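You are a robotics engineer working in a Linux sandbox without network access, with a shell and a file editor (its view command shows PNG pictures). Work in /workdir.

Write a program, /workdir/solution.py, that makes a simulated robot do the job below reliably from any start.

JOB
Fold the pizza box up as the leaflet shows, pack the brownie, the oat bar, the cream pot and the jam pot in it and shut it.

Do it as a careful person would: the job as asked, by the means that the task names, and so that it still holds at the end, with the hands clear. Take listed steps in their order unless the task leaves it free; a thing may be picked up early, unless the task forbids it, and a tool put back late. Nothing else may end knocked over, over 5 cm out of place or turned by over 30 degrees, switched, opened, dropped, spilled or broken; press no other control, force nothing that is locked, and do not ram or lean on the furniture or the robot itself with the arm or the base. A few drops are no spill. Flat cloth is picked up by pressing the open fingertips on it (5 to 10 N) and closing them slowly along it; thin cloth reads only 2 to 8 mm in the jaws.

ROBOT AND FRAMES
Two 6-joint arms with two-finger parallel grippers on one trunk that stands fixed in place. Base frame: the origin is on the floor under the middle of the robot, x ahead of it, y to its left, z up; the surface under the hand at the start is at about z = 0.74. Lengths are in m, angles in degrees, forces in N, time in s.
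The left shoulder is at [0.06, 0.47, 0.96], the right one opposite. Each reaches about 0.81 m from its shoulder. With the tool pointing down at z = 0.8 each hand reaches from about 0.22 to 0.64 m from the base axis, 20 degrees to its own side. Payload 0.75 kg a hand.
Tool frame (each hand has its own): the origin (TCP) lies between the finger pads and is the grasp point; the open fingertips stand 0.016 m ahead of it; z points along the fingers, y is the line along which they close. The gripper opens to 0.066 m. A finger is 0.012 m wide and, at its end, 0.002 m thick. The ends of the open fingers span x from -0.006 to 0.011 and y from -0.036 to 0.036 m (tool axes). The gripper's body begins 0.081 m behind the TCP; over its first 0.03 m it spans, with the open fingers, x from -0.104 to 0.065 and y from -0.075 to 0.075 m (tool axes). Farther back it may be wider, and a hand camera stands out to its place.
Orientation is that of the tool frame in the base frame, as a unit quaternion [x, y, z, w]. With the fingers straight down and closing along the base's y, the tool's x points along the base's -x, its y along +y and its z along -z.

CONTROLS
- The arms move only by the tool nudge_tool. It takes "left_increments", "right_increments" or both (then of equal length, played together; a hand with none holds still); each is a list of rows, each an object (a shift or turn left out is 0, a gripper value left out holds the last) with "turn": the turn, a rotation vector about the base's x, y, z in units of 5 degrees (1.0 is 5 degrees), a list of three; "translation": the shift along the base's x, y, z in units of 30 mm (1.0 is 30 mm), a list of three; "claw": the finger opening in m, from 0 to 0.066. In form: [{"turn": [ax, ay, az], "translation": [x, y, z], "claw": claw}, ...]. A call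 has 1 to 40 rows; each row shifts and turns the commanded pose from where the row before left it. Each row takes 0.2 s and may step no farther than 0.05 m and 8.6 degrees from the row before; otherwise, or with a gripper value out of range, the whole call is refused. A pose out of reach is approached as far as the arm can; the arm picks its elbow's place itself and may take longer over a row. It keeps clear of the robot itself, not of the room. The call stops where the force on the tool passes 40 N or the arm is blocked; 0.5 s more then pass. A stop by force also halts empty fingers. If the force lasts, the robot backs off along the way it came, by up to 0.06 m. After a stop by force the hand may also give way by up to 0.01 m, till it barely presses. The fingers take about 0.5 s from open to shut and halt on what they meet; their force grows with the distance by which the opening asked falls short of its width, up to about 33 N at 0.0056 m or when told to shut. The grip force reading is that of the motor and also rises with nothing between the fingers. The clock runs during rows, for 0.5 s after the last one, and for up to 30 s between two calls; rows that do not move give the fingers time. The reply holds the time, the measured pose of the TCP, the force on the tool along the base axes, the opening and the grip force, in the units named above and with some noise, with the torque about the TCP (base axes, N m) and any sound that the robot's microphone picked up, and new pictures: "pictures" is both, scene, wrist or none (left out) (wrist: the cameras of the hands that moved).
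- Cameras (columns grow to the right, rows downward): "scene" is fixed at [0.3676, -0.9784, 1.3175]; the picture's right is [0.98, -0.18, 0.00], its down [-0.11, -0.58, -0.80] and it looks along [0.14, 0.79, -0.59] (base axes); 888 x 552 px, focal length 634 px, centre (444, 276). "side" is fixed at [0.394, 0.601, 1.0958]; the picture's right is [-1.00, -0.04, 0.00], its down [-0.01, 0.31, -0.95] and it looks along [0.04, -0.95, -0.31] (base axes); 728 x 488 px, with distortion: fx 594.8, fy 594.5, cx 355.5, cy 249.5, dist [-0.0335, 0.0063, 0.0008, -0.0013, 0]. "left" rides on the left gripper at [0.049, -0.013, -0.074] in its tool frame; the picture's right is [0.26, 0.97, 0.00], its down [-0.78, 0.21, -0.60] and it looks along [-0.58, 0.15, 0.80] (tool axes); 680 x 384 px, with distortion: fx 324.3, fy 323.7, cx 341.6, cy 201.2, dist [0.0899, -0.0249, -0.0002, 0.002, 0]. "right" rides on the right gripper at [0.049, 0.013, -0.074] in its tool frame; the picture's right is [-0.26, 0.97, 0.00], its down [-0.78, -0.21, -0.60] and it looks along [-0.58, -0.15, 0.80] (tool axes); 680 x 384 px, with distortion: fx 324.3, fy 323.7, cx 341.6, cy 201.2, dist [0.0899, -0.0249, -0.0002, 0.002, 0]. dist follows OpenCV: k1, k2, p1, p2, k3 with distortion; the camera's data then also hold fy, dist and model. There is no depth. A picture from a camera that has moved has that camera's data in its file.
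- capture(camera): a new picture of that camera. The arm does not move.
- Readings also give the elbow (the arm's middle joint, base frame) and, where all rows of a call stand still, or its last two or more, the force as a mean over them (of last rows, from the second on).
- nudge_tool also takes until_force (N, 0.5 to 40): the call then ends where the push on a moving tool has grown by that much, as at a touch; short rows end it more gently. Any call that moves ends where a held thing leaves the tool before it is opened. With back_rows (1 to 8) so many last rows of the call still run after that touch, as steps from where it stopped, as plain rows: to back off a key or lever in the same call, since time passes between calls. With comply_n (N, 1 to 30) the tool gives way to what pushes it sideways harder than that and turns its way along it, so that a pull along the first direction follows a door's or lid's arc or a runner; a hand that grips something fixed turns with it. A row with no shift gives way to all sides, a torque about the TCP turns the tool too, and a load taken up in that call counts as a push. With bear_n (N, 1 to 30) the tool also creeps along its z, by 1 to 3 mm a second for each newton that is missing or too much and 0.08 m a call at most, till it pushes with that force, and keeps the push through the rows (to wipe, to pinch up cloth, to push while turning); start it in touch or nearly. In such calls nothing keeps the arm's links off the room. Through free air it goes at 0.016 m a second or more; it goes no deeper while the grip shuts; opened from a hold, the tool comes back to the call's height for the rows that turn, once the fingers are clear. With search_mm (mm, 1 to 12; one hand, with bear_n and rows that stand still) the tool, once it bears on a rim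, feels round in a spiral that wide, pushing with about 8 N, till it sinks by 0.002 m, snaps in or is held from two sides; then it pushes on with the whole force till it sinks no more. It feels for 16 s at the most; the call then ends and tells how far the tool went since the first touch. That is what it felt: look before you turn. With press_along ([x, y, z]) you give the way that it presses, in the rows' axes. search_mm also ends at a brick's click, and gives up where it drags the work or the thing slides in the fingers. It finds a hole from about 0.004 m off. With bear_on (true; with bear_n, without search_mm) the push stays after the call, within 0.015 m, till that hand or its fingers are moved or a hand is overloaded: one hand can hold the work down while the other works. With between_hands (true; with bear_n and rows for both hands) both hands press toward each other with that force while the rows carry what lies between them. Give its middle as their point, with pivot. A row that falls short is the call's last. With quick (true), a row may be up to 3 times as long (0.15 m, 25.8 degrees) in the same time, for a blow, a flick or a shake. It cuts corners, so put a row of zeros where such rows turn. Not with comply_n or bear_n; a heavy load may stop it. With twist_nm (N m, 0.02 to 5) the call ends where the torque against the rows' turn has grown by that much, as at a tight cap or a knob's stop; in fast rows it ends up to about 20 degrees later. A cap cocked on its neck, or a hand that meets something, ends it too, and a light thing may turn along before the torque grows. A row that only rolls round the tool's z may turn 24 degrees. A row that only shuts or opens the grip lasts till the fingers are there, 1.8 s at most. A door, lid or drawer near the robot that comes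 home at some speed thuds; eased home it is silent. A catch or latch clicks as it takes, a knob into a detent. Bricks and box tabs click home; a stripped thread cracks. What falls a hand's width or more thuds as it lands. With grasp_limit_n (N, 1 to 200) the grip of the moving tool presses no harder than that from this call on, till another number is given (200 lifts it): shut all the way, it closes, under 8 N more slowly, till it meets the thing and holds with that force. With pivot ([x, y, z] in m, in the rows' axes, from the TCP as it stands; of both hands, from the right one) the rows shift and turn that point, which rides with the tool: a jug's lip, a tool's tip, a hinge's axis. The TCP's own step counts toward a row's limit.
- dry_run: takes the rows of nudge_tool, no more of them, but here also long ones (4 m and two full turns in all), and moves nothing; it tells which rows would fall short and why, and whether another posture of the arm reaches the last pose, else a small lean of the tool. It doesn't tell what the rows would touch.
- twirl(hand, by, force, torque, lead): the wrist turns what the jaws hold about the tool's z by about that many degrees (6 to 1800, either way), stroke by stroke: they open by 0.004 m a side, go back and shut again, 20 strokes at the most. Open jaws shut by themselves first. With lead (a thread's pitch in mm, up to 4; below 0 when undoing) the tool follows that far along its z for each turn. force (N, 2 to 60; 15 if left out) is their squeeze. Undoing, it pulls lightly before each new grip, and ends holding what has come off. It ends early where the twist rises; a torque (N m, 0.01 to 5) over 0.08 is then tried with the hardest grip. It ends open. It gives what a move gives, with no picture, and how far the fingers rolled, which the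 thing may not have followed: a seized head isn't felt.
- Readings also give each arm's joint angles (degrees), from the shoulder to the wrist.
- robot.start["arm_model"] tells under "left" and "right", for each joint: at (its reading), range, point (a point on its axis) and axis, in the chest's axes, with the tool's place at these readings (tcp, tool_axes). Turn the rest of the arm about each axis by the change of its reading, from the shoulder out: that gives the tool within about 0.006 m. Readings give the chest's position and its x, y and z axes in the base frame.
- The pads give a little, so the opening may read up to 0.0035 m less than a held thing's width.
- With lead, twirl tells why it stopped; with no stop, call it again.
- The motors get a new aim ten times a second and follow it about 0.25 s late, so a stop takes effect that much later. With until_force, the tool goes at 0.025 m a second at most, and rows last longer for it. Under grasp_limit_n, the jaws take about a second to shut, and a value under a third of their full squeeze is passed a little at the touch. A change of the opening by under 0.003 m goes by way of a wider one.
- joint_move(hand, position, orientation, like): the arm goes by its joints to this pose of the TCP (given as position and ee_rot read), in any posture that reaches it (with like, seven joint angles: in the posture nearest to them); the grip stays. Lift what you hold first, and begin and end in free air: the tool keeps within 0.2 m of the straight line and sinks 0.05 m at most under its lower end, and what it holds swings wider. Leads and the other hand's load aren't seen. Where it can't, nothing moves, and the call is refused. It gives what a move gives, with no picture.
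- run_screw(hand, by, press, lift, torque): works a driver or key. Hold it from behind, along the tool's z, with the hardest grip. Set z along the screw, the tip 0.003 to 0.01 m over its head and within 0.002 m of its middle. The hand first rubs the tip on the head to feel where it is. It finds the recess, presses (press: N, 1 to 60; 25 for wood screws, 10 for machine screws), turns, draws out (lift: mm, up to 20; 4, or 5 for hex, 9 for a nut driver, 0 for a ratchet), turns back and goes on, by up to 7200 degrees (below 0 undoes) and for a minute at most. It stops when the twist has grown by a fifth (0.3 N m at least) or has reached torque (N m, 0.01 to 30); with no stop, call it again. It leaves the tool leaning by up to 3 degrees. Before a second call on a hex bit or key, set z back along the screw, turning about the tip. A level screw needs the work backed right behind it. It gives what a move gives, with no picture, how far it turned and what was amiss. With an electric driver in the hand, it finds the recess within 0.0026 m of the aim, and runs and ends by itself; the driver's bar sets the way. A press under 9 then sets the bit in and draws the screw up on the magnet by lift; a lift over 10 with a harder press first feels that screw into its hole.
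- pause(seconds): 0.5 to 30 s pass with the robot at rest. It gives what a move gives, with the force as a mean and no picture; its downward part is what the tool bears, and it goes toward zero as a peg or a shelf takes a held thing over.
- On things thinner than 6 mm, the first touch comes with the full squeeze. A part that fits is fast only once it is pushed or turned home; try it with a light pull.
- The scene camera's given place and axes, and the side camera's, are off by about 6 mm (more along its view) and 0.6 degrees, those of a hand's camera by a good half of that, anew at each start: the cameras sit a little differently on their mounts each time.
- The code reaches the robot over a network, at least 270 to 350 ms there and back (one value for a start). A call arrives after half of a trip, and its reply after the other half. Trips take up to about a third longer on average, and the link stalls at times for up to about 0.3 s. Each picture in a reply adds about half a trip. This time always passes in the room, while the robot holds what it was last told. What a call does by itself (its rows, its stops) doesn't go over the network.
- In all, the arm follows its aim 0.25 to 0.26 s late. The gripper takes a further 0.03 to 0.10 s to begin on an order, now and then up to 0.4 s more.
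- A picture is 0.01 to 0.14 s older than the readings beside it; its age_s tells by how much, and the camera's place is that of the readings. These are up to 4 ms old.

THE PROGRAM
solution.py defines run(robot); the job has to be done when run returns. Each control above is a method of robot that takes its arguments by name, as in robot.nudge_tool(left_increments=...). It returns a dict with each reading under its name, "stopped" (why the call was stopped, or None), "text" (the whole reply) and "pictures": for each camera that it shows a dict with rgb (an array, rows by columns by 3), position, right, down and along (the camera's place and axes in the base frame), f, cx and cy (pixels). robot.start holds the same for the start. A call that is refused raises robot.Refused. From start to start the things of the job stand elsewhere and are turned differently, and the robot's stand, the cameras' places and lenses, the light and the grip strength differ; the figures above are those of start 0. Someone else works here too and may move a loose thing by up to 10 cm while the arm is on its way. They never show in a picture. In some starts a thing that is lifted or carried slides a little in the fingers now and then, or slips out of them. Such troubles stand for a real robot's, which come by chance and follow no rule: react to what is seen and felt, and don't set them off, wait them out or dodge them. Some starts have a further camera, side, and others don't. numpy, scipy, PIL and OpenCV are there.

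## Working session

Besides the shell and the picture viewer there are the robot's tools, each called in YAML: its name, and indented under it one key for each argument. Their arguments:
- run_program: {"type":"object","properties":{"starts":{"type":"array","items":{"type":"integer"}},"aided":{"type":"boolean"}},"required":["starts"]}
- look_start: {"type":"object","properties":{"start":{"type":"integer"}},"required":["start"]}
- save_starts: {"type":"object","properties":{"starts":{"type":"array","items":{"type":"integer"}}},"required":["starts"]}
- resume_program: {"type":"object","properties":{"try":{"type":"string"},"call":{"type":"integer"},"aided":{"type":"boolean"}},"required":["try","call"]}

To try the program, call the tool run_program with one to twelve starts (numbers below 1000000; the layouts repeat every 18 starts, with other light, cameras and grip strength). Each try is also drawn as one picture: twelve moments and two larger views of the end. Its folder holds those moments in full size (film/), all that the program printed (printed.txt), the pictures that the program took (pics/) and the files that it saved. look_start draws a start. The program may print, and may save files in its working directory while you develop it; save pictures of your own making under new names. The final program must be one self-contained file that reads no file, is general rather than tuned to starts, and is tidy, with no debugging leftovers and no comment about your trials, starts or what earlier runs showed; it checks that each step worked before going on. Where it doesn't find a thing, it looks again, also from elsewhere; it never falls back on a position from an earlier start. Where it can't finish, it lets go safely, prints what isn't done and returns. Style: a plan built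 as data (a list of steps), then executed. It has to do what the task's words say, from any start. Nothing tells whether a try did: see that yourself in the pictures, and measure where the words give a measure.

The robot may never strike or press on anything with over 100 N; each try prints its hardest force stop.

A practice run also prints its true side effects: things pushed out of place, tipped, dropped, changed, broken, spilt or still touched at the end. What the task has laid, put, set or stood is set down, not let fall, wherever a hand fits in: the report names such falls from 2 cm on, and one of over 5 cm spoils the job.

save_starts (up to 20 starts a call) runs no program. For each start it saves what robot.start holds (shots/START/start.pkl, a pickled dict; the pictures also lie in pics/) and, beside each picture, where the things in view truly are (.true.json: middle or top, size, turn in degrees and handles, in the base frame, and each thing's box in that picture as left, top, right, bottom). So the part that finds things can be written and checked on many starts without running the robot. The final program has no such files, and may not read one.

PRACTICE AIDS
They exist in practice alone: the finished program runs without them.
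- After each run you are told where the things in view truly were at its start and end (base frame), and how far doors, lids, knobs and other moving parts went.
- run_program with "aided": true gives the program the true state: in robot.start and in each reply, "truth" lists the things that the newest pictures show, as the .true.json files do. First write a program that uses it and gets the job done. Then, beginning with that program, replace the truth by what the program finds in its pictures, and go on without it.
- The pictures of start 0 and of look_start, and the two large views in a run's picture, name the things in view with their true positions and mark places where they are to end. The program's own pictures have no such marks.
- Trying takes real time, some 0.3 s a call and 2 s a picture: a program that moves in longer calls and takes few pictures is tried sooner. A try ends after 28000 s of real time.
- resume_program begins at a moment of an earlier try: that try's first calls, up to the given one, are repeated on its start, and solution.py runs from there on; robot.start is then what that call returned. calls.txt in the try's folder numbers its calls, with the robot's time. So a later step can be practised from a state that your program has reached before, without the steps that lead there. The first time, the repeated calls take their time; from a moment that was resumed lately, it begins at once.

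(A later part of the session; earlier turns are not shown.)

```bash
cd /workdir/dev; cat src/m6_lid.py src/m8_plan.py final.py src/dev.py e_full.py lk.py
```

```text
def lid_pose(rise):
    """The lid's pose in the box frame, with its plane so far up from lying open: first the back wall turns, then the lid on it."""
    return folded({**dict.fromkeys(NAMES, 0), 'back wall': min(rise, 90), 'lid': max(0, rise - 90)})['lid']


def poke(job, y, z, opening=0):
    """The pose with the left hand's lower fingertip here, coming down from in front of the box."""
    return job.sight.box @ Pose(vec(10, y, z) + opening / 8 ** 0.5 * (Y + Z), turn(X, 45) @ down(0))


def face_front(job):
    """Bring the left hand in front of the box, and see where the box lies from there."""
    job.left.travel(poke(job, -130, 110), claw=OPEN)
    job.sight.doubt(2, 0.5)
    job.sight.update(job.picture('left'))


def hold_front(job):
    """Press on the front wall with the left hand, to keep the box down and in its place."""
    arm = job.left
    job.right.park()
    calibrate(job, arm)
    face_front(job)
    arm.move(poke(job, -101, 74), poke(job, -82.4, 53), claw=0, step=10)
    arm.settle(poke(job, -82.4, 51))
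    arm.move(poke(job, -82.4, 44.6), push=wrench(-13 * Z, 0 * Z), wait=2, free=False)
    job.sight.doubt(folds={'wall top': (90, 3), 'inner wall': (89, 3)})


def let_go(job):
    arm = job.left
    arm.move(arm.goal + 4 * Z, push=np.zeros(6), free=False, wait=1)
    arm.move(arm.goal + 20 * Z, poke(job, -150, 130), step=15)
    arm.park()


def lift_lid(job):
    """Lift the lid by its left wing, far enough for it to stay clear of the table."""
    sight, arm = job.sight, job.right

    def grip(rise):
        return sight.box @ Pose(lid_pose(rise)(vec(-80, 255, 20)), turn(X, min(0.4 * rise, 25)) @ down(-90))

    for _ in range(3):
        start = max(0, sight.angles['back wall'])
        job.hover(lambda: grip(start) + 80 * Z)
        arm.move(grip(start) + 35 * Z, grip(start), claw=30, step=12)
        arm.settle(grip(start))
        arm.move(arm.goal, claw=0, wait=5, free=False, grasp_limit_n=10)
        arm.move(*map(grip, np.arange(start + 3, 73, 3)), free=False, wait=10)
        arm.move(*map(grip, range(69, 29, -3)), free=False, wait=2)
        arm.move(arm.goal, claw=30, wait=3, free=False, grasp_limit_n=200)
        arm.move(arm.goal + 60 * Z, arm.goal + 100 * Z, claw=[30, OPEN])
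        sight.doubt(folds={'lid': (0, 4), 'left lid wing': (92, 4)})
        job.look({'back wall': (0, 50)}, 3)
        if sight.angles['back wall'] + sight.angles['lid'] > 12:
            return
    raise Trouble('the lid does not come up')


def behind_lid(job, rise, out=0):
    """The pose with the right fingertips on the lid's outside, near its far edge."""
    tilt = np.interp(rise, [90, 160], [45, 25])
    corner = 4.8 * abs(np.sin(np.radians(180 - rise - tilt)))
    return job.sight.box @ Pose(lid_pose(rise)(vec(0, np.interp(rise, [120, 160], [285, 255]) + out, -corner)), turn(X, -tilt) @ down(-90))


def push_lid(job, start, end, **options):
    job.right.move(*(behind_lid(job, rise) for rise in np.linspace(start, end, int(abs(end - start) / 3) + 2)[1:]), **options)


def swing_lid(job, end, **options):
    """Get behind the lid with the right hand and push it over."""
    start = np.clip(job.sight.angles['back wall'] + job.sight.angles['lid'] - 16, 8, 90)
    job.right.travel(behind_lid(job, start, 65), claw=44, height=1020)
    job.right.move(behind_lid(job, start), step=15)
    push_lid(job, start, end, **options)


def raise_lid(job):
    """Fold the back wall up against the ears, and let the lid come back to where it stands open by itself."""
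    swing_lid(job, 125, wait=10)
    push_lid(job, 125, 50)
    job.right.move(behind_lid(job, 50, 70))
    job.sight.doubt(folds={'back wall': (40, 1), 'lid': (12, 4), 'right back ear': (88, 3), 'left back ear': (88, 3)})
    job.overlook()
    job.look({'back wall': (20, 70)}, 3)


def tuck_flap(job):
    """Bring the lid down with the right hand and take it over with the left, one fingertip on the lid and one on its flap.
    Then, with the right hand standing behind the box as a stop, lead the flap down behind the front wall."""
    sight, right, left, opening = job.sight, job.right, job.left, 24

    def stop(back, z):
        return sight.box @ Pose([0, 105.4 + back, z], turn(X, -3) @ down(-90))

    for _ in range(3):
        face_front(job)
        left.move(poke(job, -126, 70), poke(job, -106, 33), poke(job, -97.5, 27), claw=0, step=12)
        left.settle(poke(job, -95.4, 27))
        swing_lid(job, 160)
        right.settle(behind_lid(job, 160))
        left.move(poke(job, -119, 44), poke(job, -129, 79), poke(job, -115, 105, opening), poke(job, -95, 97, opening), claw=[0, 0, opening, opening], step=12)
        left.settle(poke(job, -92, 95, opening))
        left.move(poke(job, -83, 87, opening), step=4)
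        left.settle(poke(job, -83, 87, opening), tries=2)
        right.move(right.goal + 25 * Z, stop(30, 95), stop(20, 25), stop(16, 6), step=20)
        right.settle(stop(0, 4))
        right.move(stop(0, 0), push=wrench(-18 * Z, 0 * Z), free=False, wait=2)
        for y, z in [(-80, 78), (-78, 68), (-78, 58), (-79, 49.5), (-86, 49.5)]:
            left.move(poke(job, y, z, opening), step=5)
            left.settle(poke(job, y, z, opening))
        right.move(right.goal + 3 * Z, push=np.zeros(6), free=False)
        right.move(stop(15, 20), stop(70, 50), stop(90, 130))
        if card_share(job, job.picture('left'), lid_pose(173)(np.mgrid[-70:71:7, 150:300:7, 0:1].reshape(3, -1).T)) > 0.7:
            return
        left.move(poke(job, -100, 62, opening), poke(job, -150, 130))
        sight.doubt(folds={'lid': (44, 5)})
        job.look_down({'back wall': (30, 80)}, 20)
    raise Trouble('the flap does not go in')


def press_lid(job):
    """Press the lid home, take both hands away and see that it stays shut."""
    sight, right, left = job.sight, job.right, job.left
    for _ in range(3):
        right.travel(behind_lid(job, 160) + 20 * Z, claw=44)
        right.move(behind_lid(job, 168), step=15)
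        push_lid(job, 168, 178)
        right.settle(behind_lid(job, 178))
        if left.claw < OPEN:
            left.move(poke(job, -100, 62, 24), poke(job, -135, 100, 24), poke(job, -150, 130), claw=[24, 24, OPEN], step=15)
            left.park()
        push_lid(job, 178, 181)
        right.settle(behind_lid(job, 181))
        right.move(right.goal + 10 * Z, right.goal + 60 * Z, step=10)
        sight.doubt(folds={'back wall': (87.5, 1.5), 'lid': (92, 1), 'lid flap': (87, 3)})
        job.look_down({'lid': (40, 94)}, 6)
        if sight.angles['back wall'] + sight.angles['lid'] > 174:
            right.park()
            return
    raise Trouble('the lid does not stay shut')


PLAN = [
    (survey,),
    (make_room,),
    (fold, 'right side', 85, 156),
    (set_station, 105, -275, 170),
    (fold, 'left side', 83, 156),
    (fold_ear, 'right front ear', 62, 125),
    (fold_ear, 'left front ear', 62, 125),
    (fold_ear, 'right back ear', 84, 152),
    (fold_ear, 'left back ear', 84, 152),
    (fold, 'wall top', 44, 113),
    (fold, 'front wall', 47, 93),
    (lock_front,),
    (set_station, 95, -350, 198),
    (fold, 'right lid wing', 85, 158),
    (fold, 'left lid wing', 85, 158),
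    (fold, 'lid flap', 62, 118),
    (set_station, 75, -205, 187, 14),
    (hold_front,),
    (lift_lid,),
    (raise_lid,),
    (let_go,),
    (pack, 'brownie'),
    (pack, 'oat bar'),
    (pack, 'jam pot'),
    (pack, 'cream pot'),
    (check_packing,),
    (tuck_flap,),
    (press_lid,)]


def withdraw(arm):
    """Set down what a hand carries, let go and get clear."""
    arm.anchor()
    if arm.claw == 0 and arm.width > 25:
        arm.move(Pose([*arm.goal.p[:2], arm.job.sight.box.p[2] + 7], arm.goal.R), step=5, until_force=8)
    arm.move(arm.goal, claw=min(OPEN, arm.width + 12), wait=3, grasp_limit_n=200)
    arm.move(arm.goal @ Pose(-60 * Z), step=12)
    arm.park()


def run(robot):
    job = Job(robot)
    for number, (step, *details) in enumerate(PLAN):
        try:
            step(job, *details)
        except (Trouble, robot.Refused) as reason:
            print(f'Stopped: {reason}. Not done:')
            for step, *details in PLAN[number:]:
                print('-', step.__name__.replace('_', ' '), *(detail for detail in details if isinstance(detail, str)))
            for arm in (job.left, job.right):
                try:
                    withdraw(arm)
                except (Trouble, robot.Refused) as reason:
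                    print(f'The {arm.name} hand stays where it is: {reason}.')
            return
    print('The box is folded, packed and shut.')


import pickle, time, os, traceback
np.set_printoptions(precision=1, suppress=True, linewidth=220)
SH={'right side':'RS','left side':'LS','right front ear':'RFE','left front ear':'LFE','right back ear':'RBE','left back ear':'LBE','front wall':'FW','wall top':'WT','inner wall':'IW','back wall':'BW','right lid wing':'RW','left lid wing':'LW','lid flap':'LF'}
class Dev:
    log=[]; n=0; states={}; th={}; new={}; job=None; tag=''; loud=False; cut=None; show=(); split=0
Dev.say=print; Dev.last=['','']
def print(*a):
    t=' '.join(map(str,a)); Dev.last.append(t); open('dev.txt','a').write(t+'\n')
def _call(self, control, **kw):
    rep=Dev.call0(self,control,**kw); Dev.n+=1; Dev.job=self
    keep={k:v for k,v in rep.items() if k!='pictures'}
    if rep.get('pictures'): keep['pictures']={c:{**d,'rgb':cv2.imencode('.jpg',np.asarray(d['rgb']),[1,96,cv2.IMWRITE_JPEG_SAMPLING_FACTOR,cv2.IMWRITE_JPEG_SAMPLING_FACTOR_444])[1]} for c,d in rep['pictures'].items()}
    Dev.log.append((Dev.tag,keep,(control,kw,(self.sight.x.copy(),self.sight.P.copy()) if rep.get('pictures') else None),Dev.n))
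    Dev.new={t['name']:t for t in rep.get('truth',[])} if rep.get('pictures') else {}; Dev.th.update(Dev.new)
    return rep
Dev.call0=Cell.call; Cell.call=_call
def truth(name): return Dev.th.get('pizza box '+name,{}).get('now',np.nan)
def _send(self,rows,free,**kw):
    loud=Dev.loud==3 or (Dev.loud and not free and (Dev.loud==2 or 'grasp_limit_n' in kw))
    if loud and Dev.split and len(rows)>Dev.split:
        for i in range(0,len(rows),Dev.split):
            rep=_send(self,rows[i:i+Dev.split],free,**kw)
            if rep['stopped']: break
        return rep
    if loud: kw.setdefault('pictures','wrist')
    goal=self.goal; rep=Dev.send0(self,rows,free,**kw)
    extra=' | '.join(l for l in rep['text'].split('\n') if not l.startswith(('left','right','clock','chest','stopped','stops so','picture','truth')) and l.strip())[:150]
    if 'out of reach' in rep['text']: print('  SHORT',Dev.n,Dev.tag,[v for k,v in rep.items() if 'out of reach' in k])
    if loud or rep["stopped"] or 'sound' in rep['text']:
        if Dev.cut and self.name=='right':
            a,b=Dev.cut.tips(); where=f"in{a} out{b} F={(self.reading('wrist_force')@Dev.cut.frame.R).round()} slid={self.job.sight.box.inv()(np.array(Dev.th['pizza box']['centre'])*1000)@PANELS[Dev.cut.name].out:.0f} q4={self.q[3]:.0f},{self.q[4]:.0f}"
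        else:
            B=self.job.sight.box; now=self.pose; where=f"p={B.inv()(now.p)} d={(now.p-goal.p)@B.R} dr={rotvec(now.R@goal.R.T)@B.R} F={(self.reading('wrist_force')@B.R).round()}"
        print(Dev.n,Dev.tag,self.name[0],where,f"w={self.width:.1f} g={self.reading('finger_force'):.0f}",(rep['stopped'] or '')[:80],extra,(' '.join(f'{SH.get(n,n)}={truth(n)}' for n in Dev.show) if Dev.show else tstr()) if rep.get('pictures') else '')
    return rep
Dev.send0=Arm.send; Arm.send=_send
def _sec(self,job,name):
    Dev.sec0(self,job,name); Dev.cut=self
Dev.sec0=Section.__init__; Section.__init__=_sec
def _look(self,ranges=None,shift=6):
    t=time.process_time(); n=Dev.n; Dev.look0(self,ranges,shift); S=self.sight
    b=Dev.th.get('pizza box'); err=f"box={S['box'][[0,1,3]].round()}"+(f" e={S['box'][:2]-np.array(b['centre'][:2])*1000}" if b else '')
    bad=' '.join(f'{SH.get(k,k)}={S.angles[k]:.0f}/{truth(k):.0f}' for k in NAMES if k in (ranges or {}) or abs(S.angles[k]-truth(k))>4)
    if ranges or Dev.n>n+2 or bad: print('  see',Dev.n,Dev.tag,'RETRY'*(Dev.n>n+2),bad,err,'t=%.0f'%self.reply['clock'])
    mark(self,None)
Dev.look0=Job.look; Job.look=_look
def _spot(sight,picture,snack,near,span):
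    score,pose=Dev.spot0(sight,picture,snack,near,span); t=Dev.th.get(snack.name); e=''
    if t and score>.2:
        c=1000*np.array(t['centre']); e=f"e={(pose.p-c)[:2]} eyaw={(rotvec(pose.R)[2]-t['yaw']+snack.symmetry/2)%snack.symmetry-snack.symmetry/2:.0f} z={c[2]:.0f} tilt={t['tilt']} inbox={sight.box.inv()(pose.p)[:2].round()}"
    print('  spot',Dev.n,Dev.tag,picture.camera[0],snack.name,span,'%.2f'%score,pose.p.round(),e); return score,pose
Dev.spot0=spot; spot=_spot
def _carry(job,arm,snack,take,leave,clear):
    print('  carry',Dev.n,arm.name,snack.name,'tilt %.0f'%np.degrees(np.arccos(-take.R[2,2])),'room %.0f'%room(job,snack,take),'t=%.0f'%job.reply['clock']); Dev.carry0(job,arm,snack,take,leave,clear)
Dev.carry0=carry; carry=_carry
def _share(job,picture,points):
    v=Dev.share0(job,picture,points); print('  share',Dev.n,Dev.tag,'%.2f'%v,tstr()); return v
Dev.share0=card_share; card_share=_share
def tstr():
    out=' '.join(f"{SH.get(n[10:],n[10:])}={t['now']:.0f}" for n,t in sorted(Dev.th.items()) if 'now' in t and abs(t['now'])>.5)
    if 'pizza box' in Dev.th:
        b=Dev.th['pizza box']; out+=f" box={np.array(b['centre'])*1000} {b['yaw']} tilt={b['tilt']}"
    return out
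def tag(t): Dev.tag=t
def snap(job,cam='scene'): return job.picture(cam)
def mark(job,name=''):
    S=job.sight
    Dev.states[Dev.n]=dict(x=S.x.copy(),P=S.P.copy(),reply={k:v for k,v in job.reply.items() if k!='pictures'},th=dict(Dev.th),
        extra={k:v for k,v in vars(job).items() if k not in('robot','reply','sight','left','right','snacks') and not callable(v)},
        snacks={k:v.pose and (v.pose.p,v.pose.R) for k,v in job.snacks.items()},
        arms={a.name:dict(slack=a.slack,claw=a.claw,q_goal=a.q_goal,load=a.load,goal=(a.goal.p,a.goal.R),aim=(a.aim.p,a.aim.R)) for a in(job.left,job.right)})
    if name is not None: print('MARK',Dev.n,name,'t=%.0f'%job.reply['clock'])
def restore(robot,run,n):
    import glob
    d=[f for f in sorted(glob.glob(f'/workdir/runs/{run}*/states.pkl'))][0]; Dev.states=pickle.load(open(d,'rb')); st=Dev.states[n]; Dev.states={k:v for k,v in Dev.states.items() if k<=n}
    class R:
        start={**st['reply'],**robot.start}
        def __getattr__(s,k): return getattr(robot,k)
    job=Job(R()); job.sight.x,job.sight.P=st['x'],st['P']; Dev.n=n; Dev.th=st['th']; vars(job).update(st['extra']); job.snacks=snacks()
    for k,v in st.get('snacks',{}).items(): job.snacks[k].pose=v and Pose(*v)
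    for a in(job.left,job.right):
        v=dict(st['arms'][a.name]); v['claw_sent']=v['claw']; v['goal']=Pose(*v['goal']); v['aim']=Pose(*v['aim']); vars(a).update(v)
    return job
def steps(job,plan,loud=()):
    for f,*args in plan:
        Dev.loud=3*(f.__name__ in loud)
        tag(' '.join([f.__name__[:5]]+[SH.get(a,a) for a in args[:1] if isinstance(a,str)])); Dev.cut=None; f(job,*args); mark(job,Dev.tag)
def run(robot):
    try: main(robot)
    except Trouble as e: print('TROUBLE',Dev.n,Dev.tag,e)
    except Exception: print('CRASH',Dev.n,Dev.tag,traceback.format_exc()[-900:])
    finally:
        snap(Dev.job)
        print('END',tstr()); os.rename('dev.txt','dev.log') if os.path.exists('dev.txt') else 0; Dev.say(Dev.last[-2][:250],Dev.last[-1][:200],sep='\n')
        Dev.log.append(('start',dict(robot.start),None,-1))
        pickle.dump(Dev.log,open('log.pkl','wb')); pickle.dump(Dev.states,open('states.pkl','wb'))


def main(robot):
    job=Job(robot); Dev.th={t['name']:t for t in robot.start.get('truth',[])}
    steps(job,PLAN[:1]); print('edge',job.edge)
    steps(job,PLAN[1:],('lock_front','lift_lid','raise_lid','tuck_flap','press_lid','hold_front'))
    job.call('pause',seconds=10)
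import sys,re
for rn in sys.argv[1:]:
    print('==',rn)
    for l in open(f'/workdir/runs/{rn}/dev.log'):
        if ' lock_' not in l: continue
        m=re.match(r'(\d+) lock_ r (in\[.*?\]) (out\[.*?\]) F=(\[.*?\]) slid=(\S+) q4=\S+ (w=\S+ g=\S+)(.*)',l)
        g=lambda k:(re.search(r'\b'+k+r'=(-?\d+)',l) or [0,'0'])[1]
        if m:
            if float(m[2][3:-1].split()[1])>78 or abs(float(m[5]))>60: continue
            f=lambda s:','.join('%.0f'%float(x) for x in s[s.index('[')+1:-1].split())
            print(m[1],f(m[2]),f(m[3]),'F',f(m[4]),'s'+m[5],m[6].replace('=',''),'|',g('FW'),g('WT'),g('IW'),'e',g('RFE'),g('LFE'),'s',g('RS'),g('LS'),'STOP'*('stopped' in l),'click'*l.count('click'))
        elif 'share' in l: print(l[:30])
```

```bash
cd /workdir/dev; cat src/m7_a_snack.py src/m7_pack.py
```

```text
def dark_brown(light, red, yellow):
    return ramp(light, -0.3, -0.6) * ramp(yellow, 0, -0.12) * np.interp(cv2.blur(red - 0.7 * yellow, (3, 3)), [0, 0.07, 0.3, 0.4], [0, 1, 1, 0])


def orange(light, red, yellow):
    return ramp(cv2.morphologyEx(yellow, cv2.MORPH_CLOSE, np.ones((7, 7))), 0.09, 0.2) * ramp(red, -0.08, 0)


def bright_red(light, red, yellow):
    return cv2.morphologyEx(ramp(red - 0.7 * yellow, 0.22, 0.42), cv2.MORPH_CLOSE, np.ones((9, 9)))


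def printed_white(light, red, yellow):
    ground = cv2.morphologyEx(light, cv2.MORPH_CLOSE, np.ones((7, 7)))
    white = ramp(cv2.dilate(yellow, np.ones((5, 5))), -0.08, -0.2) * ramp(red - 0.7 * yellow, 0.2, 0.1) * ramp(ground, -0.5, -0.25)
    bluer = cv2.medianBlur(np.uint8(np.clip(128 + 80 * (red + yellow), 0, 255)), 13) / 80 - 1.6 - (red + yellow)
    return np.minimum(1, 12 * cv2.blur(np.float32(white * ramp(ground - light, 0.03, 0.12) * ramp(bluer, 0.02, 0.08)), (13, 13)))


class Snack:
    """A thing to pack: its size and colour, the turn that leaves it looking the same, and its spot in the box (x, y, azimuth)."""

    def __init__(self, name, size, colour, symmetry, spot):
        self.name, self.size, self.colour, self.symmetry, self.spot = name, vec(*size), colour, symmetry, spot
        self.round, self.pose = symmetry < 90, None

    def rim(self, yaw):
        if self.round:
            return self.size[0] / 2 * polar(np.arange(0, 360, 10)).T
        return (np.array([(1, 1), (-1, 1), (-1, -1), (1, -1)]) * self.size[:2] / 2) @ turn(Z, yaw)[:2, :2].T

    def stencils(self, yaw, foot):
        """Weights for the colour in and round its outline, and for the edges along its top, with its foot seen so far off."""
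        def filled(points):
            mask = np.zeros((131, 131), np.uint8)
            cv2.fillConvexPoly(mask, cv2.convexHull(np.int32(np.round(16 * (points + 65)))), 255, cv2.LINE_AA, 4)
            return np.float32(mask) / 255

        top = filled(self.rim(yaw))
        body = top if self.round else filled(np.vstack([self.rim(yaw), self.rim(yaw) + foot]))
        ring = cv2.dilate(body, np.ones((17, 17))) - body
        slope = slope_of(cv2.GaussianBlur(top, (0, 0), 0.8))
        return body / body.sum() - 0.7 * ring / ring.sum(), slope ** 2 / np.sum(np.abs(slope) ** 2)


def snacks():
    return {snack.name: snack for snack in [
        Snack('brownie', (52, 52, 24), dark_brown, 90, (-27, 41, 90)), Snack('oat bar', (75, 40, 20), orange, 180, (-30, -33, 90)),
        Snack('jam pot', (45, 45, 21), bright_red, 30, (32, -42, 90)), Snack('cream pot', (45, 45, 21), printed_white, 30, (42, 29, 0))]}


def slope_of(level):
    return (cv2.Sobel(level, cv2.CV_32F, 1, 0) + 1j * cv2.Sobel(level, cv2.CV_32F, 0, 1)) / 8


def match(sight, picture, snack, near, span, turns):
    """The score and the pose of the best fit of a snack standing within span of a pose, in a view laid out from above at 1 mm a pixel."""
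    eye, centre = sight.eye(picture), near.p + snack.size[2] * Z
    ys, xs = np.mgrid[-span - 65:span + 66, -span - 65:span + 66]
    pixels = picture.project(eye.inv()(centre + np.dstack([xs, ys, 0 * xs])))
    seen = np.float32(picture.shows(pixels))
    shades = cv2.split(cv2.remap(against_wood(picture.rgb), np.float32(pixels), None, cv2.INTER_LINEAR))
    colour = snack.colour(*shades) * seen
    slopes = [weight * slope_of(shade) for weight, shade in zip((1, 2, 2), shades)]
    edges = seen * sum(slope ** 2 for slope in slopes) / (sum(np.abs(slope) ** 2 for slope in slopes) + 0.02 ** 2)
    foot = (eye.p - centre)[:2] * snack.size[2] / (eye.p - near.p)[2]
    fits = []
    for yaw in rotvec(near.R)[2] + (vec(0) if snack.round else turns):
        area, rim = snack.stencils(yaw, foot)
        inside, along, across = (cv2.matchTemplate(np.float32(a), np.float32(b), cv2.TM_CCORR) for a, b in ((colour, area), (edges.real, rim.real), (edges.imag, rim.imag)))
        _, best, _, (u, v) = cv2.minMaxLoc(np.maximum(inside, 0) * (0.5 + np.maximum(along + across, 0)))
        fits.append((best, u - span, v - span, yaw))
    best, x, y, yaw = max(fits)
    return best, Pose(near.p + [x, y, 0], turn(Z, yaw))


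def spot(sight, picture, snack, near, span):
    """How well, and where, a picture shows a snack standing within span of a pose."""
    sight.mask_fingers(picture)
    _, pose = match(sight, picture, snack, near, span, np.arange(0, snack.symmetry, 15) - snack.symmetry / 2)
    return match(sight, picture, snack, pose, 12, np.arange(-12, 13, 2))


TRAY = 5
LIKELY, SURE = 0.35, 0.55


def grip_at(place, azimuth, tilt):
    """The pose that holds a snack standing at this place, with the hand leaning toward its camera's side."""
    return Pose(place + 7 * Z, turn(Z, azimuth) @ turn(Y, tilt) @ down(0))


def backed_off(grip):
    """The pose from which a hand's camera has what it is to grip in full view."""
    return grip @ Pose(-75 * Z)


def in_box(job, snack):
    return np.abs(job.sight.box.inv()(snack.pose.p)[:2]).max() < 70


def opening_for(job, snack):
    return min(OPEN, snack.size[1] + 10) if in_box(job, snack) else OPEN


def room(job, snack, grip):
    """How far the open fingers would stay from the other snacks and from the box's walls."""
    def fingers(height):
        return grip([(0, side * (opening_for(job, snack) / 2 + 2 + 0.5 * height), -height) for side in (1, -1)])

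    beyond = np.abs(job.sight.box.inv()(fingers(36))[:, :2]).max(1) - 88
    gaps = [(np.abs(other.pose.inv()(fingers(15))) - other.size / 2)[:, :2].max(1) for other in job.snacks.values() if other.pose and other is not snack]
    return np.min([-beyond if in_box(job, snack) else beyond, *gaps])


def choose_grips(job, arm, snack, place, azimuths, tilts):
    """The most upright poses in which an arm can take a snack and set it down at a place."""
    def strain(pose):
        return abs(arm.solve(pose)[0][5])

    for tilt in tilts:
        takes = [grip_at(snack.pose.p, rotvec(snack.pose.R)[2] + change, tilt) for change in range(0, 360, snack.symmetry)]
        leaves = [grip_at(place, azimuth, tilt) for azimuth in azimuths]
        takes, leaves = ([pose for pose in poses if all(map(arm.reaches, (pose, pose + 60 * Z, backed_off(pose))))] for poses in (takes, leaves))
        if takes and leaves:
            return min(takes, key=lambda pose: strain(pose) - 15 * min(8, room(job, snack, pose))), min(leaves, key=strain)
    return None


def relay(job):
    """A place on the table that both hands reach."""
    return vec(max(job.edge + 45, 320), -56, job.sight.box.p[2])


def next_move(job, snack):
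    """The arm that takes a snack on, its two poses and how high it carries: the right into the box, or either to the relay."""
    box = job.sight.box
    grips = choose_grips(job, job.right, snack, box([*snack.spot[:2], CARD]), job.sight['box'][3] + snack.spot[2] + vec(0, 180), (0, 10))
    if grips:
        return job.right, *grips, 65
    for tilt in (0, 10, 20, 30, 40, 50):
        for arm, azimuths in ((job.left, (120, 90, 150)), (job.right, (240, 270, 210))):
            grips = choose_grips(job, arm, snack, relay(job), azimuths, [tilt])
            if grips:
                return arm, *grips, 45
    raise Trouble(f'the {snack.name} is out of reach')


def search(job, snack):
    """Look for a snack from high up: over its last place, then all over the table. Notes the others that come into plain view."""
    sight, left, right = job.sight, job.left, job.right
    views = [(left, (360, 240)), (left, (360, 120)), (left, (440, 240)), (left, (480, 160)), (right, relay(job)[:2]), (right, sight.box.p[:2]),
             (left, (280, 200)), (left, (480, 280)), (left, (280, 120)), (left, (440, 120)), (left, (540, 0))]
    if snack.pose:
        views.insert(0, (left if snack.pose.p[1] > -20 else right, snack.pose.p[:2]))
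    snack.pose, best = None, LIKELY
    for arm, place in views:
        point = vec(*place, sight.box.p[2] + TRAY)
        way = arm.chain.points[0] - point
        job.clear_way(arm)
        arm.travel(arm.facing(point, down(np.degrees(np.arctan2(way[1], way[0]))), 350, ABOVE_TIPS), claw=OPEN, height=950 * (arm is right))
        picture = job.picture(arm.name)
        for other in job.snacks.values():
            if other is snack or not other.pose:
                score, pose = spot(sight, picture, other, Pose(point), 260)
                if other is snack and score > best:
                    snack.pose, best = pose, score
                elif score > SURE:
                    other.pose = pose
        if best > SURE:
            break
    if not snack.pose:
        raise Trouble(f'the {snack.name} is not to be seen')


def see(job, arm, snack):
    """Look for a snack about its last place from where a hand is. False if it had to be looked for from elsewhere."""
    score, pose = spot(job.sight, job.picture(arm.name), snack, snack.pose, 100)
    if score > LIKELY:
        snack.pose = pose
    else:
        search(job, snack)
    return score > LIKELY


def carry(job, arm, snack, take, leave, clear):
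    """Pick a snack up and set it down; give up as soon as it is not in the fingers."""
    def held():
        return snack.size[1] - 14 < arm.width < snack.size[1] + 5

    height = job.sight.box.p[2] + clear
    arm.move(take + 45 * Z, take + 30 * Z, claw=opening_for(job, snack), step=15)
    arm.settle(take + 30 * Z)
    arm.move(take, step=8)
    arm.settle(take, tries=2)
    arm.move(arm.goal, claw=0, free=False, wait=6, grasp_limit_n=4)
    over, floor = Pose([*leave.p[:2], height], leave.R), leave.p[2] - 7
    for stage in [lambda: arm.move(Pose([*take.p[:2], height], take.R), step=12), lambda: arm.travel(over, height=0), lambda: arm.settle(over, 2),
                  lambda: arm.move(leave + 10 * Z, step=10), lambda: arm.settle(leave + 8 * Z, tries=2),
                  lambda: arm.move(leave, step=3, wait=1), lambda: arm.settle(leave, tries=1)]:
        if not held():
            floor = job.sight.box.p[2] + TRAY
            break
        stage()
    snack.pose = Pose([*arm.pose.p[:2], floor], leave.R @ take.R.T @ snack.pose.R)
    arm.move(arm.goal, claw=min(OPEN, snack.size[1] + 9), free=False, wait=4, grasp_limit_n=200)
    arm.move(arm.goal + 35 * Z, backed_off(arm.goal), claw=[arm.claw, OPEN], step=15)


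def packed(job, snack):
    """Whether a snack lies in its spot in the box, or elsewhere in it where the fingers do not get round it."""
    if not in_box(job, snack):
        return False
    astray = np.linalg.norm(job.sight.box.inv()(snack.pose.p)[:2] - snack.spot[:2])
    return astray < 16 or room(job, snack, next_move(job, snack)[1]) < 0


def pack(job, name):
    """Put a snack in its spot in the box."""
    snack = job.snacks[name]
    if not snack.pose:
        search(job, snack)
    for _ in range(10):
        if packed(job, snack):
            return
        if next_move(job, snack)[0] is job.right:
            job.look_down()
        arm, take, leave, clear = next_move(job, snack)
        job.clear_way(arm)
        arm.travel(backed_off(take), claw=OPEN, height=880)
        before = snack.pose
        if see(job, arm, snack):
            change = before.inv() @ snack.pose
            if np.linalg.norm(change.p) < 20 and np.linalg.norm(rotvec(change.R)) < 15:
                carry(job, arm, snack, snack.pose @ before.inv() @ take, leave, clear)
                see(job, arm, snack)
    raise Trouble(f'the {name} does not get into the box')


def check_packing(job):
    """See that all the snacks are in the box, and pack again any that is not."""
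    for name, snack in job.snacks.items():
        job.look_down()
        see(job, job.right, snack)
        pack(job, name)
```

```bash
cd /workdir/dev; for s in 31 19 22 24 25; do python3 lk.py 091_start$s | awk -F'[ ]' '{print}' | tail -14; echo; done
```

```text
456 -35,45 22,37 F -5,3,5 s-2 w58.0 g1 | 82 92 9 e 100 103 s 89 90  
457 -38,42 18,30 F -6,3,5 s-2 w58.0 g0 | 86 93 9 e 104 107 s 91 92  
458 -36,38 7,29 F 8,-6,3 s1 w44.1 g0 | 84 94 14 e 98 90 s 92 91  
459 -37,35 4,29 F 10,-6,4 s-0 w41.6 g5 | 85 92 20 e 96 89 s 92 90  
460 -35,29 4,26 F 2,1,4 s-0 w38.9 g4 | 85 87 37 e 94 89 s 92 89  
461 -31,14 2,14 F 8,-5,5 s-1 w32.8 g4 | 88 98 46 e 90 90 s 90 90  
462 -31,3 0,6 F 4,-2,8 s-4 w31.1 g5 | 88 98 52 e 90 90 s 90 90  
463 -22,4 -13,5 F 1,-0,0 s-17 w8.8 g32 | 90 71 109 e 90 90 s 88 88  
464 -13,4 -4,4 F -4,2,11 s-7 w8.2 g32 | 90 71 110 e 90 90 s 88 88  
465 -13,4 -4,4 F 2,-1,19 s-7 w8.2 g32 | 90 71 109 e 90 90 s 88 88  
466 -11,6 -3,6 F -4,4,1 s-5 w8.2 g31 | 90 72 109 e 90 90 s 88 88  
467 -16,6 3,6 F -2,2,1 s-5 w19.1 g0 | 90 70 107 e 90 90 s 88 88  
468 -28,78 38,77 F -0,0,-5 s-5 w65.9 g0 | 90 70 107 e 90 90 s 88 88  
  share 471 lock_ 0.00 FW=90 I

419 -36,38 6,31 F 10,-5,11 s5 w41.8 g4 | 82 90 20 e 101 101 s 92 92  
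420 -36,38 6,31 F 10,-6,13 s5 w41.8 g5 | 82 90 21 e 101 101 s 92 92  
421 -36,37 5,31 F 9,-5,20 s5 w41.8 g5 | 82 89 22 e 101 101 s 92 92  
422 -36,37 5,31 F 8,-2,18 s5 w41.6 g4 | 83 88 24 e 101 101 s 92 92  
423 -35,25 2,22 F 7,-4,14 s5 w36.8 g4 | 88 60 70 e 89 100 s 88 92  
424 -38,5 -6,4 F 3,-2,4 s-3 w32.2 g3 | 87 85 61 e 89 89 s 89 89  
425 -35,2 -3,5 F 1,-1,12 s-1 w31.6 g8 | 88 88 60 e 90 90 s 89 89  
426 -24,3 -15,4 F 5,-5,-0 s-12 w8.6 g33 | 90 71 109 e 90 90 s 88 88  
427 -18,4 -10,4 F -8,3,14 s-6 w8.0 g33 | 90 71 109 e 90 90 s 88 88  
428 -18,4 -10,3 F -8,4,22 s-6 w8.0 g33 | 90 72 108 e 90 90 s 88 88  
429 -14,4 -6,4 F -4,4,1 s-2 w8.0 g33 | 90 73 107 e 90 90 s 88 88  
430 -18,5 1,4 F -4,3,1 s-1 w19.2 g0 | 89 80 98 e 90 90 s 88 88  
431 -29,76 37,75 F 1,-0,-4 s-1 w66.0 g0 | 89 81 98 e 90 90 s 88 88  clickclick
  share 434 lock_ 0.00 FW=89 I

457 -35,38 4,32 F 10,-5,13 s-1 w39.8 g6 | 83 91 20 e 89 100 s 90 92  
458 -35,37 4,31 F 11,-6,12 s-1 w39.8 g6 | 83 90 21 e 89 100 s 90 92  
459 -35,37 4,31 F 9,-6,12 s-1 w39.8 g6 | 83 91 21 e 89 99 s 90 92  
460 -36,37 3,31 F 6,-3,15 s-2 w39.8 g5 | 84 91 21 e 89 99 s 90 92  
461 -38,16 -7,13 F 4,-3,5 s-10 w30.9 g3 | 88 96 47 e 90 90 s 90 90  
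462 -34,8 -10,7 F 3,-2,2 s-12 w24.2 g7 | 88 98 60 e 90 90 s 90 90  
463 -29,7 -3,10 F 1,-1,9 s-7 w26.0 g8 | 88 97 61 e 90 90 s 90 90  
464 -20,8 -11,9 F 2,-1,-0 s-13 w9.1 g33 | 90 71 110 e 90 90 s 89 88  
465 -17,8 -9,8 F -11,5,21 s-12 w8.1 g33 | 90 72 109 e 90 90 s 89 88  
466 -17,8 -9,8 F -8,3,25 s-11 w8.3 g33 | 90 74 107 e 90 90 s 89 88  
467 -17,8 -8,7 F -6,2,9 s-11 w8.3 g33 | 90 75 106 e 90 90 s 89 88  
468 -21,8 -2,8 F -4,2,0 s-9 w19.2 g0 | 89 81 98 e 90 90 s 89 88  clickclick
469 -32,75 34,74 F -2,2,-3 s-9 w66.0 g0 | 89 81 98 e 90 90 s 89 88  
  share 472 lock_ 0.00 FW=89 I

496 -38,43 19,30 F -8,4,5 s-2 w58.0 g0 | 85 93 6 e 104 105 s 90 90  
497 -35,40 8,30 F 10,-8,3 s1 w43.7 g0 | 83 95 11 e 99 96 s 91 91  
498 -35,36 4,30 F 9,-4,11 s1 w39.8 g6 | 84 92 19 e 98 95 s 92 91  
499 -33,30 4,28 F 3,-1,10 s1 w37.0 g4 | 84 82 41 e 96 89 s 92 89  
500 -32,27 2,24 F 5,-3,7 s1 w34.7 g4 | 87 91 35 e 89 89 s 90 90  
501 -31,11 -1,10 F 3,-1,5 s-2 w30.2 g4 | 88 98 50 e 90 90 s 90 90  
502 -30,2 -1,5 F 4,-0,9 s-3 w29.7 g7 | 89 97 54 e 90 90 s 90 90  
503 -20,3 -12,4 F 2,0,-3 s-14 w8.7 g31 | 90 72 109 e 90 90 s 88 89  
504 -16,3 -8,3 F -8,4,14 s-8 w8.1 g30 | 90 72 109 e 90 90 s 88 89  
505 -16,3 -8,3 F -4,0,18 s-8 w8.1 g30 | 90 73 108 e 90 90 s 88 89  
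506 -12,4 -4,4 F -5,5,1 s-4 w8.1 g30 | 90 74 107 e 90 90 s 88 89  
507 -17,4 2,4 F -2,1,-0 s-3 w19.3 g0 | 89 81 98 e 90 90 s 88 89  clickclick
508 -28,77 38,77 F -1,2,-3 s-3 w66.1 g0 | 89 81 98 e 90 90 s 88 89  
  share 511 lock_ 0.00 FW=89 I

418 -36,43 21,31 F -5,3,6 s4 w57.8 g0 | 79 96 8 e 97 99 s 90 90  
419 -36,42 6,32 F 10,-6,4 s5 w43.7 g0 | 80 95 11 e 98 99 s 91 91  
420 -37,38 3,32 F 8,-4,13 s5 w40.8 g8 | 82 92 18 e 99 100 s 92 92  
421 -37,37 3,31 F 9,-4,13 s5 w40.5 g6 | 82 90 23 e 98 98 s 92 92  
422 -34,29 1,26 F 1,0,11 s5 w35.6 g5 | 85 70 58 e 89 97 s 88 92  
423 -35,5 -6,4 F 0,1,3 s-1 w28.4 g4 | 88 88 64 e 89 89 s 89 89  
424 -29,2 -4,5 F 0,-0,9 s1 w25.7 g8 | 89 93 64 e 90 90 s 90 90  
425 -20,3 -11,4 F 4,-3,-1 s-6 w8.6 g33 | 90 70 110 e 90 90 s 88 88  
426 -18,4 -10,4 F -11,3,18 s-4 w8.1 g31 | 90 71 109 e 90 90 s 88 88  
427 -18,4 -10,3 F -8,3,23 s-3 w8.1 g32 | 90 74 107 e 90 90 s 88 88  
428 -13,3 -5,3 F -6,5,0 s1 w8.1 g31 | 90 74 106 e 90 90 s 88 88  
429 -19,3 -0,3 F 3,-2,-0 s1 w19.2 g0 | 89 81 98 e 90 90 s 88 88  clickclick
430 -30,72 36,71 F -3,1,-3 s1 w65.9 g0 | 89 81 98 e 90 90 s 88 88  
  share 433 lock_ 0.00 FW=89 I
```

```bash
cd /workdir/dev; grep -n "lift_\|hold_" ../runs/091_start20/dev.log | cut -c1-260 | tail -40
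```

```text
118:673 hold_ l p=[ 11.8 -81.3  52.3] d=[ 1.8  1.1 -0.7] dr=[ 0.3 -0.2  0.6] F=[  5. -11.   3.] w=0.0 g=25   FW=89 IW=98 LBE=84 LFE=90 LW=99 LS=89 LF=73 RBE=87 RFE=90 RW=96 RS=89 WT=81 box=[ 394. -183.  742.] -173.0 tilt=0
119:674 hold_ l p=[ 10.  -82.4  50.9] d=[-0.   0.  -0.1] dr=[-0.3 -0.  -0.1] F=[  6. -11.   3.] w=0.0 g=26   FW=89 IW=98 LBE=84 LFE=90 LW=99 LS=89 LF=73 RBE=87 RFE=90 RW=96 RS=89 WT=81 box=[ 394. -183.  742.] -173.0 tilt=0
120:675 hold_ l p=[ 11.4 -85.5  38.3] d=[ 1.4 -3.1 -6.3] dr=[-0.4 -0.1 -0. ] F=[-2.  5. 14.] w=0.0 g=26   BW=-2 FW=89 IW=97 LBE=84 LFE=90 LW=99 LS=89 LF=73 RBE=87 RFE=90 RW=96 RS=89 WT=82 box=[ 394. -183.  743.] -173.0 tilt=1
121:MARK 675 hold_ t=1357
122:676 lift_ r p=[-75.5 254.5  93.9] d=[ 4.5 -0.5 -6.1] dr=[ 0.9 -1.9 -0.2] F=[ 2. -0.  2.] w=65.8 g=0   BW=-2 FW=89 IW=94 LBE=84 LFE=90 LW=99 LS=89 lid=-1 LF=73 RBE=87 RFE=90 RW=96 RS=89 WT=85 box=[ 394. -182.  743.] -173.0 tilt=1
123:  see 678 lift_  WT=90/85 IW=89/94 LF=78/73 box=[ 399. -217.  187.] e=[  5.2 -35.1] t=1361
124:679 lift_ r p=[-79.6 256.1  21.6] d=[0.4 1.1 1.6] dr=[0.1 0.5 0.2] F=[-3. -0.  3.] w=29.8 g=0   BW=-2 FW=89 IW=93 LBE=84 LFE=90 LW=99 LS=89 lid=-1 LF=73 RBE=87 RFE=90 RW=96 RS=89 WT=86 box=[ 394. -182.  743.] -173.0 tilt=1
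125:680 lift_ r p=[-79.4 254.5  18. ] d=[ 0.6 -0.5 -2. ] dr=[ 0.1 -0.  -0.3] F=[ 9. -1.  2.] w=29.8 g=0   BW=-2 FW=89 IW=93 LBE=84 LFE=90 LW=99 LS=89 lid=-1 LF=73 RBE=87 RFE=90 RW=96 RS=89 WT=86 box=[ 394. -181.  743.] -173.0 tilt=1
126:681 lift_ r p=[-79.6 254.   19. ] d=[ 0.4 -1.  -1. ] dr=[-0.2 -0.3  0.2] F=[ 5. -1. -1.] w=29.8 g=0   BW=-2 FW=89 IW=93 LBE=84 LFE=90 LW=99 LS=89 lid=-1 LF=73 RBE=87 RFE=90 RW=96 RS=89 WT=86 box=[ 394. -181.  743.] -173.0 tilt=1
127:682 lift_ r p=[-80.4 255.2  19.6] d=[-0.4  0.2 -0.4] dr=[-0.1 -0.  -0. ] F=[-4.  0. -3.] w=29.8 g=0   BW=-2 FW=89 IW=93 LBE=84 LFE=90 LW=99 LS=89 lid=-1 LF=73 RBE=87 RFE=90 RW=96 RS=89 WT=86 box=[ 394. -181.  743.] -173.0 tilt=1
128:683 lift_ r p=[-81.8 256.1  19.8] d=[-1.4  1.   0.3] dr=[ 0.2  0.3 -0.1] F=[-4.  1.  0.] w=2.3 g=11   BW=-2 FW=89 IW=92 LBE=84 LFE=90 LW=90 LS=89 lid=-1 LF=73 RBE=87 RFE=90 RW=96 RS=89 WT=87 box=[ 394. -181.  743.] -173.0 tilt=1
129:684 lift_ r p=[-84.  131.5 165.5] d=[-4.   7.1  2.8] dr=[1.  0.3 0.2] F=[ 8.  7. -0.] w=2.3 g=11   BW=-2 FW=89 IW=90 LBE=84 LFE=90 LW=89 LS=89 lid=50 LF=69 RBE=87 RFE=90 RW=96 RS=89 WT=89 box=[ 394. -179.  741.] -172.0 tilt=0
130:685 lift_ r p=[-82.4 223.5  98. ] d=[-2.4 -0.3 -1.3] dr=[0.1 0.4 0.6] F=[-3. -2.  3.] w=2.3 g=11   BW=-2 FW=89 IW=90 LBE=84 LFE=90 LW=91 LS=89 lid=22 LF=70 RBE=87 RFE=90 RW=96 RS=89 WT=90 box=[ 394. -180.  742.] -173.0 tilt=0
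131:686 lift_ r p=[-81.2 226.   97.3] d=[-1.2  2.2 -2. ] dr=[0.1 0.3 0.1] F=[-1.  0.  2.] w=30.4 g=0   BW=-2 FW=89 IW=90 LBE=84 LFE=90 LW=91 LS=89 lid=21 LF=70 RBE=87 RFE=90 RW=96 RS=89 WT=90 box=[ 394. -179.  742.] -173.0 tilt=0
132:687 lift_ r p=[-83.6 225.5 194.2] d=[-3.6  1.7 -5.1] dr=[ 0.2 -0.2  0.5] F=[ 1. -0. -5.] w=66.0 g=0   BW=-2 FW=89 IW=90 LBE=84 LFE=90 LW=91 LS=89 lid=21 LF=70 RBE=86 RFE=90 RW=96 RS=89 WT=90 box=[ 394. -179.  742.] -173.0 tilt=0
133:  see 689 lift_  BW=11/-2 lid=-7/21 LF=78/70 box=[ 398. -220.  186.] e=[  4.4 -41.1] t=1389
134:690 lift_ r p=[-80.  245.3 137.3] d=[-0.  -3.4  7.1] dr=[ 0.3  0.6 -0.3] F=[-2. -0.  4.] w=66.0 g=0   BW=-2 FW=89 IW=90 LBE=84 LFE=90 LW=91 LS=89 lid=21 LF=70 RBE=86 RFE=90 RW=96 RS=89 WT=90 box=[ 393. -179.  741.] -173.0 tilt=0
135:  see 692 lift_  BW=11/-2 lid=-7/21 LF=79/70 box=[ 398. -220.  186.] e=[  4.8 -41. ] t=1394
136:693 lift_ r p=[-79.  251.3  50.6] d=[1.  2.6 0.4] dr=[-0.6 -0.3 -0.4] F=[-3. -1.  3.] w=30.0 g=0   BW=-2 FW=89 IW=89 LBE=84 LFE=90 LW=91 LS=89 lid=12 LF=70 RBE=86 RFE=90 RW=96 RS=89 WT=90 box=[ 393. -179.  741.] -173.0 tilt=0
137:694 lift_ r p=[-80.2 248.8  48.6] d=[-0.2  0.2 -1.6] dr=[ 0.2  0.2 -0.1] F=[-3.  0.  3.] w=30.0 g=0   BW=-2 FW=89 IW=89 LBE=84 LFE=90 LW=91 LS=89 lid=13 LF=69 RBE=86 RFE=90 RW=96 RS=89 WT=90 box=[ 393. -179.  741.] -173.0 tilt=0
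138:695 lift_ r p=[-78.7 247.9  48.4] d=[ 1.3 -0.8 -1.9] dr=[-0.2 -0.2  0.5] F=[-0. -1. -2.] w=30.0 g=0   BW=-2 FW=89 IW=89 LBE=84 LFE=90 LW=91 LS=89 lid=13 LF=68 RBE=86 RFE=90 RW=96 RS=89 WT=90 box=[ 393. -179.  741.] -173.0 tilt=0
139:696 lift_ r p=[-78.5 249.4  49.3] d=[ 1.5  0.7 -0.9] dr=[ 0.2 -0.3  0. ] F=[ 4. -0. -4.] w=30.0 g=0   BW=-2 FW=89 IW=89 LBE=84 LFE=90 LW=91 LS=89 lid=14 LF=66 RBE=86 RFE=90 RW=96 RS=89 WT=90 box=[ 393. -179.  741.] -173.0 tilt=0
140:697 lift_ r p=[-79.7 249.2  50.4] d=[-1.2 -0.2  1.1] dr=[ 0.   0.2 -0.3] F=[-1. -1.  0.] w=2.2 g=12   BW=-2 FW=89 IW=88 LBE=84 LFE=90 LW=90 LS=89 lid=14 LF=66 RBE=86 RFE=90 RW=96 RS=89 WT=90 box=[ 391. -179.  742.] -175.0 tilt=0
141:698 lift_ r p=[-83.4 131.8 167. ] d=[-3.4  3.9  5. ] dr=[0.6 0.6 0.2] F=[8. 6. 1.] w=2.3 g=12   BW=-2 FW=90 IW=88 LBE=84 LFE=90 LW=84 LS=89 lid=60 LF=48 RBE=86 RFE=90 RW=96 RS=89 WT=91 box=[ 392. -178.  741.] -174.0 tilt=0
142:699 lift_ r p=[-81.4 223.3 103.2] d=[-1.4 -0.5  4. ] dr=[-0.   0.3  0.4] F=[-3. -2.  2.] w=2.2 g=11   BW=-2 FW=90 IW=88 LBE=84 LFE=90 LW=91 LS=89 lid=26 LF=59 RBE=86 RFE=90 RW=96 RS=89 WT=91 box=[ 391. -179.  742.] -174.0 tilt=0
143:700 lift_ r p=[-80.9 224.9 102.3] d=[-0.9  1.1  3.1] dr=[ 0.1  0.3 -0.2] F=[-3. -0.  3.] w=30.2 g=0   BW=-2 FW=89 IW=88 LBE=84 LFE=90 LW=91 LS=89 lid=26 LF=59 RBE=86 RFE=90 RW=96 RS=89 WT=91 box=[ 391. -179.  741.] -174.0 tilt=0
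144:701 lift_ r p=[-83.4 225.6 198.2] d=[-3.4  1.8 -1.1] dr=[-0.1 -0.1  0.2] F=[ 1.  0. -5.] w=66.0 g=0   BW=-2 FW=89 IW=88 LBE=84 LFE=90 LW=91 LS=89 lid=26 LF=59 RBE=86 RFE=90 RW=96 RS=89 WT=91 box=[ 391. -179.  741.] -174.0 tilt=0
145:  see 703 lift_  BW=6/-2 lid=-1/26 LF=79/59 box=[ 396. -230.  185.] e=[  4.9 -51.3] t=1422
146:704 lift_ r p=[-78.8 251.8 121.8] d=[ 1.2 -0.4  5.1] dr=[ 0.2  0.5 -0.4] F=[-2.  1.  3.] w=66.0 g=0   BW=-2 FW=89 IW=88 LBE=84 LFE=90 LW=91 LS=89 lid=26 LF=59 RBE=86 RFE=90 RW=96 RS=89 WT=91 box=[ 391. -178.  741.] -174.0 tilt=0
147:  see 706 lift_  BW=6/-2 lid=-1/26 LF=79/59 box=[ 395. -232.  184.] e=[  4.3 -53.8] t=1426
148:707 lift_ r p=[-78.9 253.1  38.1] d=[1.1 0.9 1.4] dr=[ 0.2  0.1 -0.4] F=[-3.  1.  4.] w=29.9 g=0   BW=-2 FW=89 IW=88 LBE=84 LFE=90 LW=91 LS=89 lid=19 LF=89 RBE=86 RFE=90 RW=96 RS=89 WT=91 box=[ 391. -178.  741.] -174.0 tilt=0
149:708 lift_ r p=[-78.8 253.   36.7] d=[ 1.2  0.7 -0. ] dr=[-0.  -0.3  0.1] F=[9. 1. 2.] w=30.1 g=0   BW=-2 FW=89 IW=88 LBE=84 LFE=90 LW=91 LS=89 lid=19 LF=89 RBE=86 RFE=90 RW=96 RS=89 WT=91 box=[ 391. -178.  741.] -174.0 tilt=0
150:709 lift_ r p=[-79.7 253.   36.1] d=[ 0.3  0.8 -0.6] dr=[-0.  -0.3  0.1] F=[8. 3. 2.] w=30.2 g=0   BW=-2 FW=89 IW=88 LBE=84 LFE=90 LW=91 LS=89 lid=18 LF=89 RBE=86 RFE=90 RW=96 RS=89 WT=91 box=[ 391. -178.  741.] -174.0 tilt=0
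151:710 lift_ r p=[-81.2 251.3  36.7] d=[-1.6 -1.7  0.6] dr=[-0.3  0.3 -0.2] F=[5. 1. 3.] w=0.0 g=13   BW=-2 FW=89 IW=88 LBE=84 LFE=90 LW=91 LS=89 lid=19 LF=89 RBE=86 RFE=90 RW=96 RS=89 WT=91 box=[ 393. -178.  741.] -173.0 tilt=0
152:711 lift_ r p=[-84.8 125.1 162.9] d=[-4.8  0.4  0.3] dr=[0.3 0.2 0.7] F=[9. 5. 1.] w=0.0 g=13   BW=-2 FW=89 IW=88 LBE=84 LFE=90 LW=91 LS=89 lid=72 LF=74 RBE=86 RFE=90 RW=96 RS=89 WT=91 box=[ 395. -177.  741.] -172.0 tilt=0
153:712 lift_ r p=[-82.5 220.7  99.9] d=[-2.5 -3.2  0.7] dr=[0.1 0.  0.3] F=[-2.  1.  4.] w=0.0 g=13   BW=-2 FW=89 IW=88 LBE=84 LFE=90 LW=91 LS=89 lid=36 LF=76 RBE=86 RFE=90 RW=96 RS=89 WT=91 box=[ 395. -177.  741.] -172.0 tilt=0
154:713 lift_ r p=[-81.4 222.3  97.9] d=[-1.4 -1.5 -1.4] dr=[-0.1 -0.   0.1] F=[-2.  2.  3.] w=30.0 g=0   BW=-2 FW=90 IW=88 LBE=84 LFE=90 LW=91 LS=89 lid=37 LF=76 RBE=86 RFE=90 RW=96 RS=89 WT=91 box=[ 392. -176.  741.] -174.0 tilt=0
155:714 lift_ r p=[-84.9 222.5 193.4] d=[-4.9 -1.4 -5.9] dr=[-0.2 -0.1  0.4] F=[ 2. -0. -5.] w=66.0 g=0   BW=-2 FW=90 IW=88 LBE=84 LFE=90 LW=91 LS=89 lid=37 LF=73 RBE=86 RFE=90 RW=96 RS=89 WT=91 box=[ 392. -176.  741.] -174.0 tilt=0
156:  see 716 lift_  BW=2/-2 lid=0/37 LF=79/73 box=[ 395. -232.  184.] e=[  3.3 -55.9] t=1453
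157:TROUBLE 716 lift_ the lid does not come up
```

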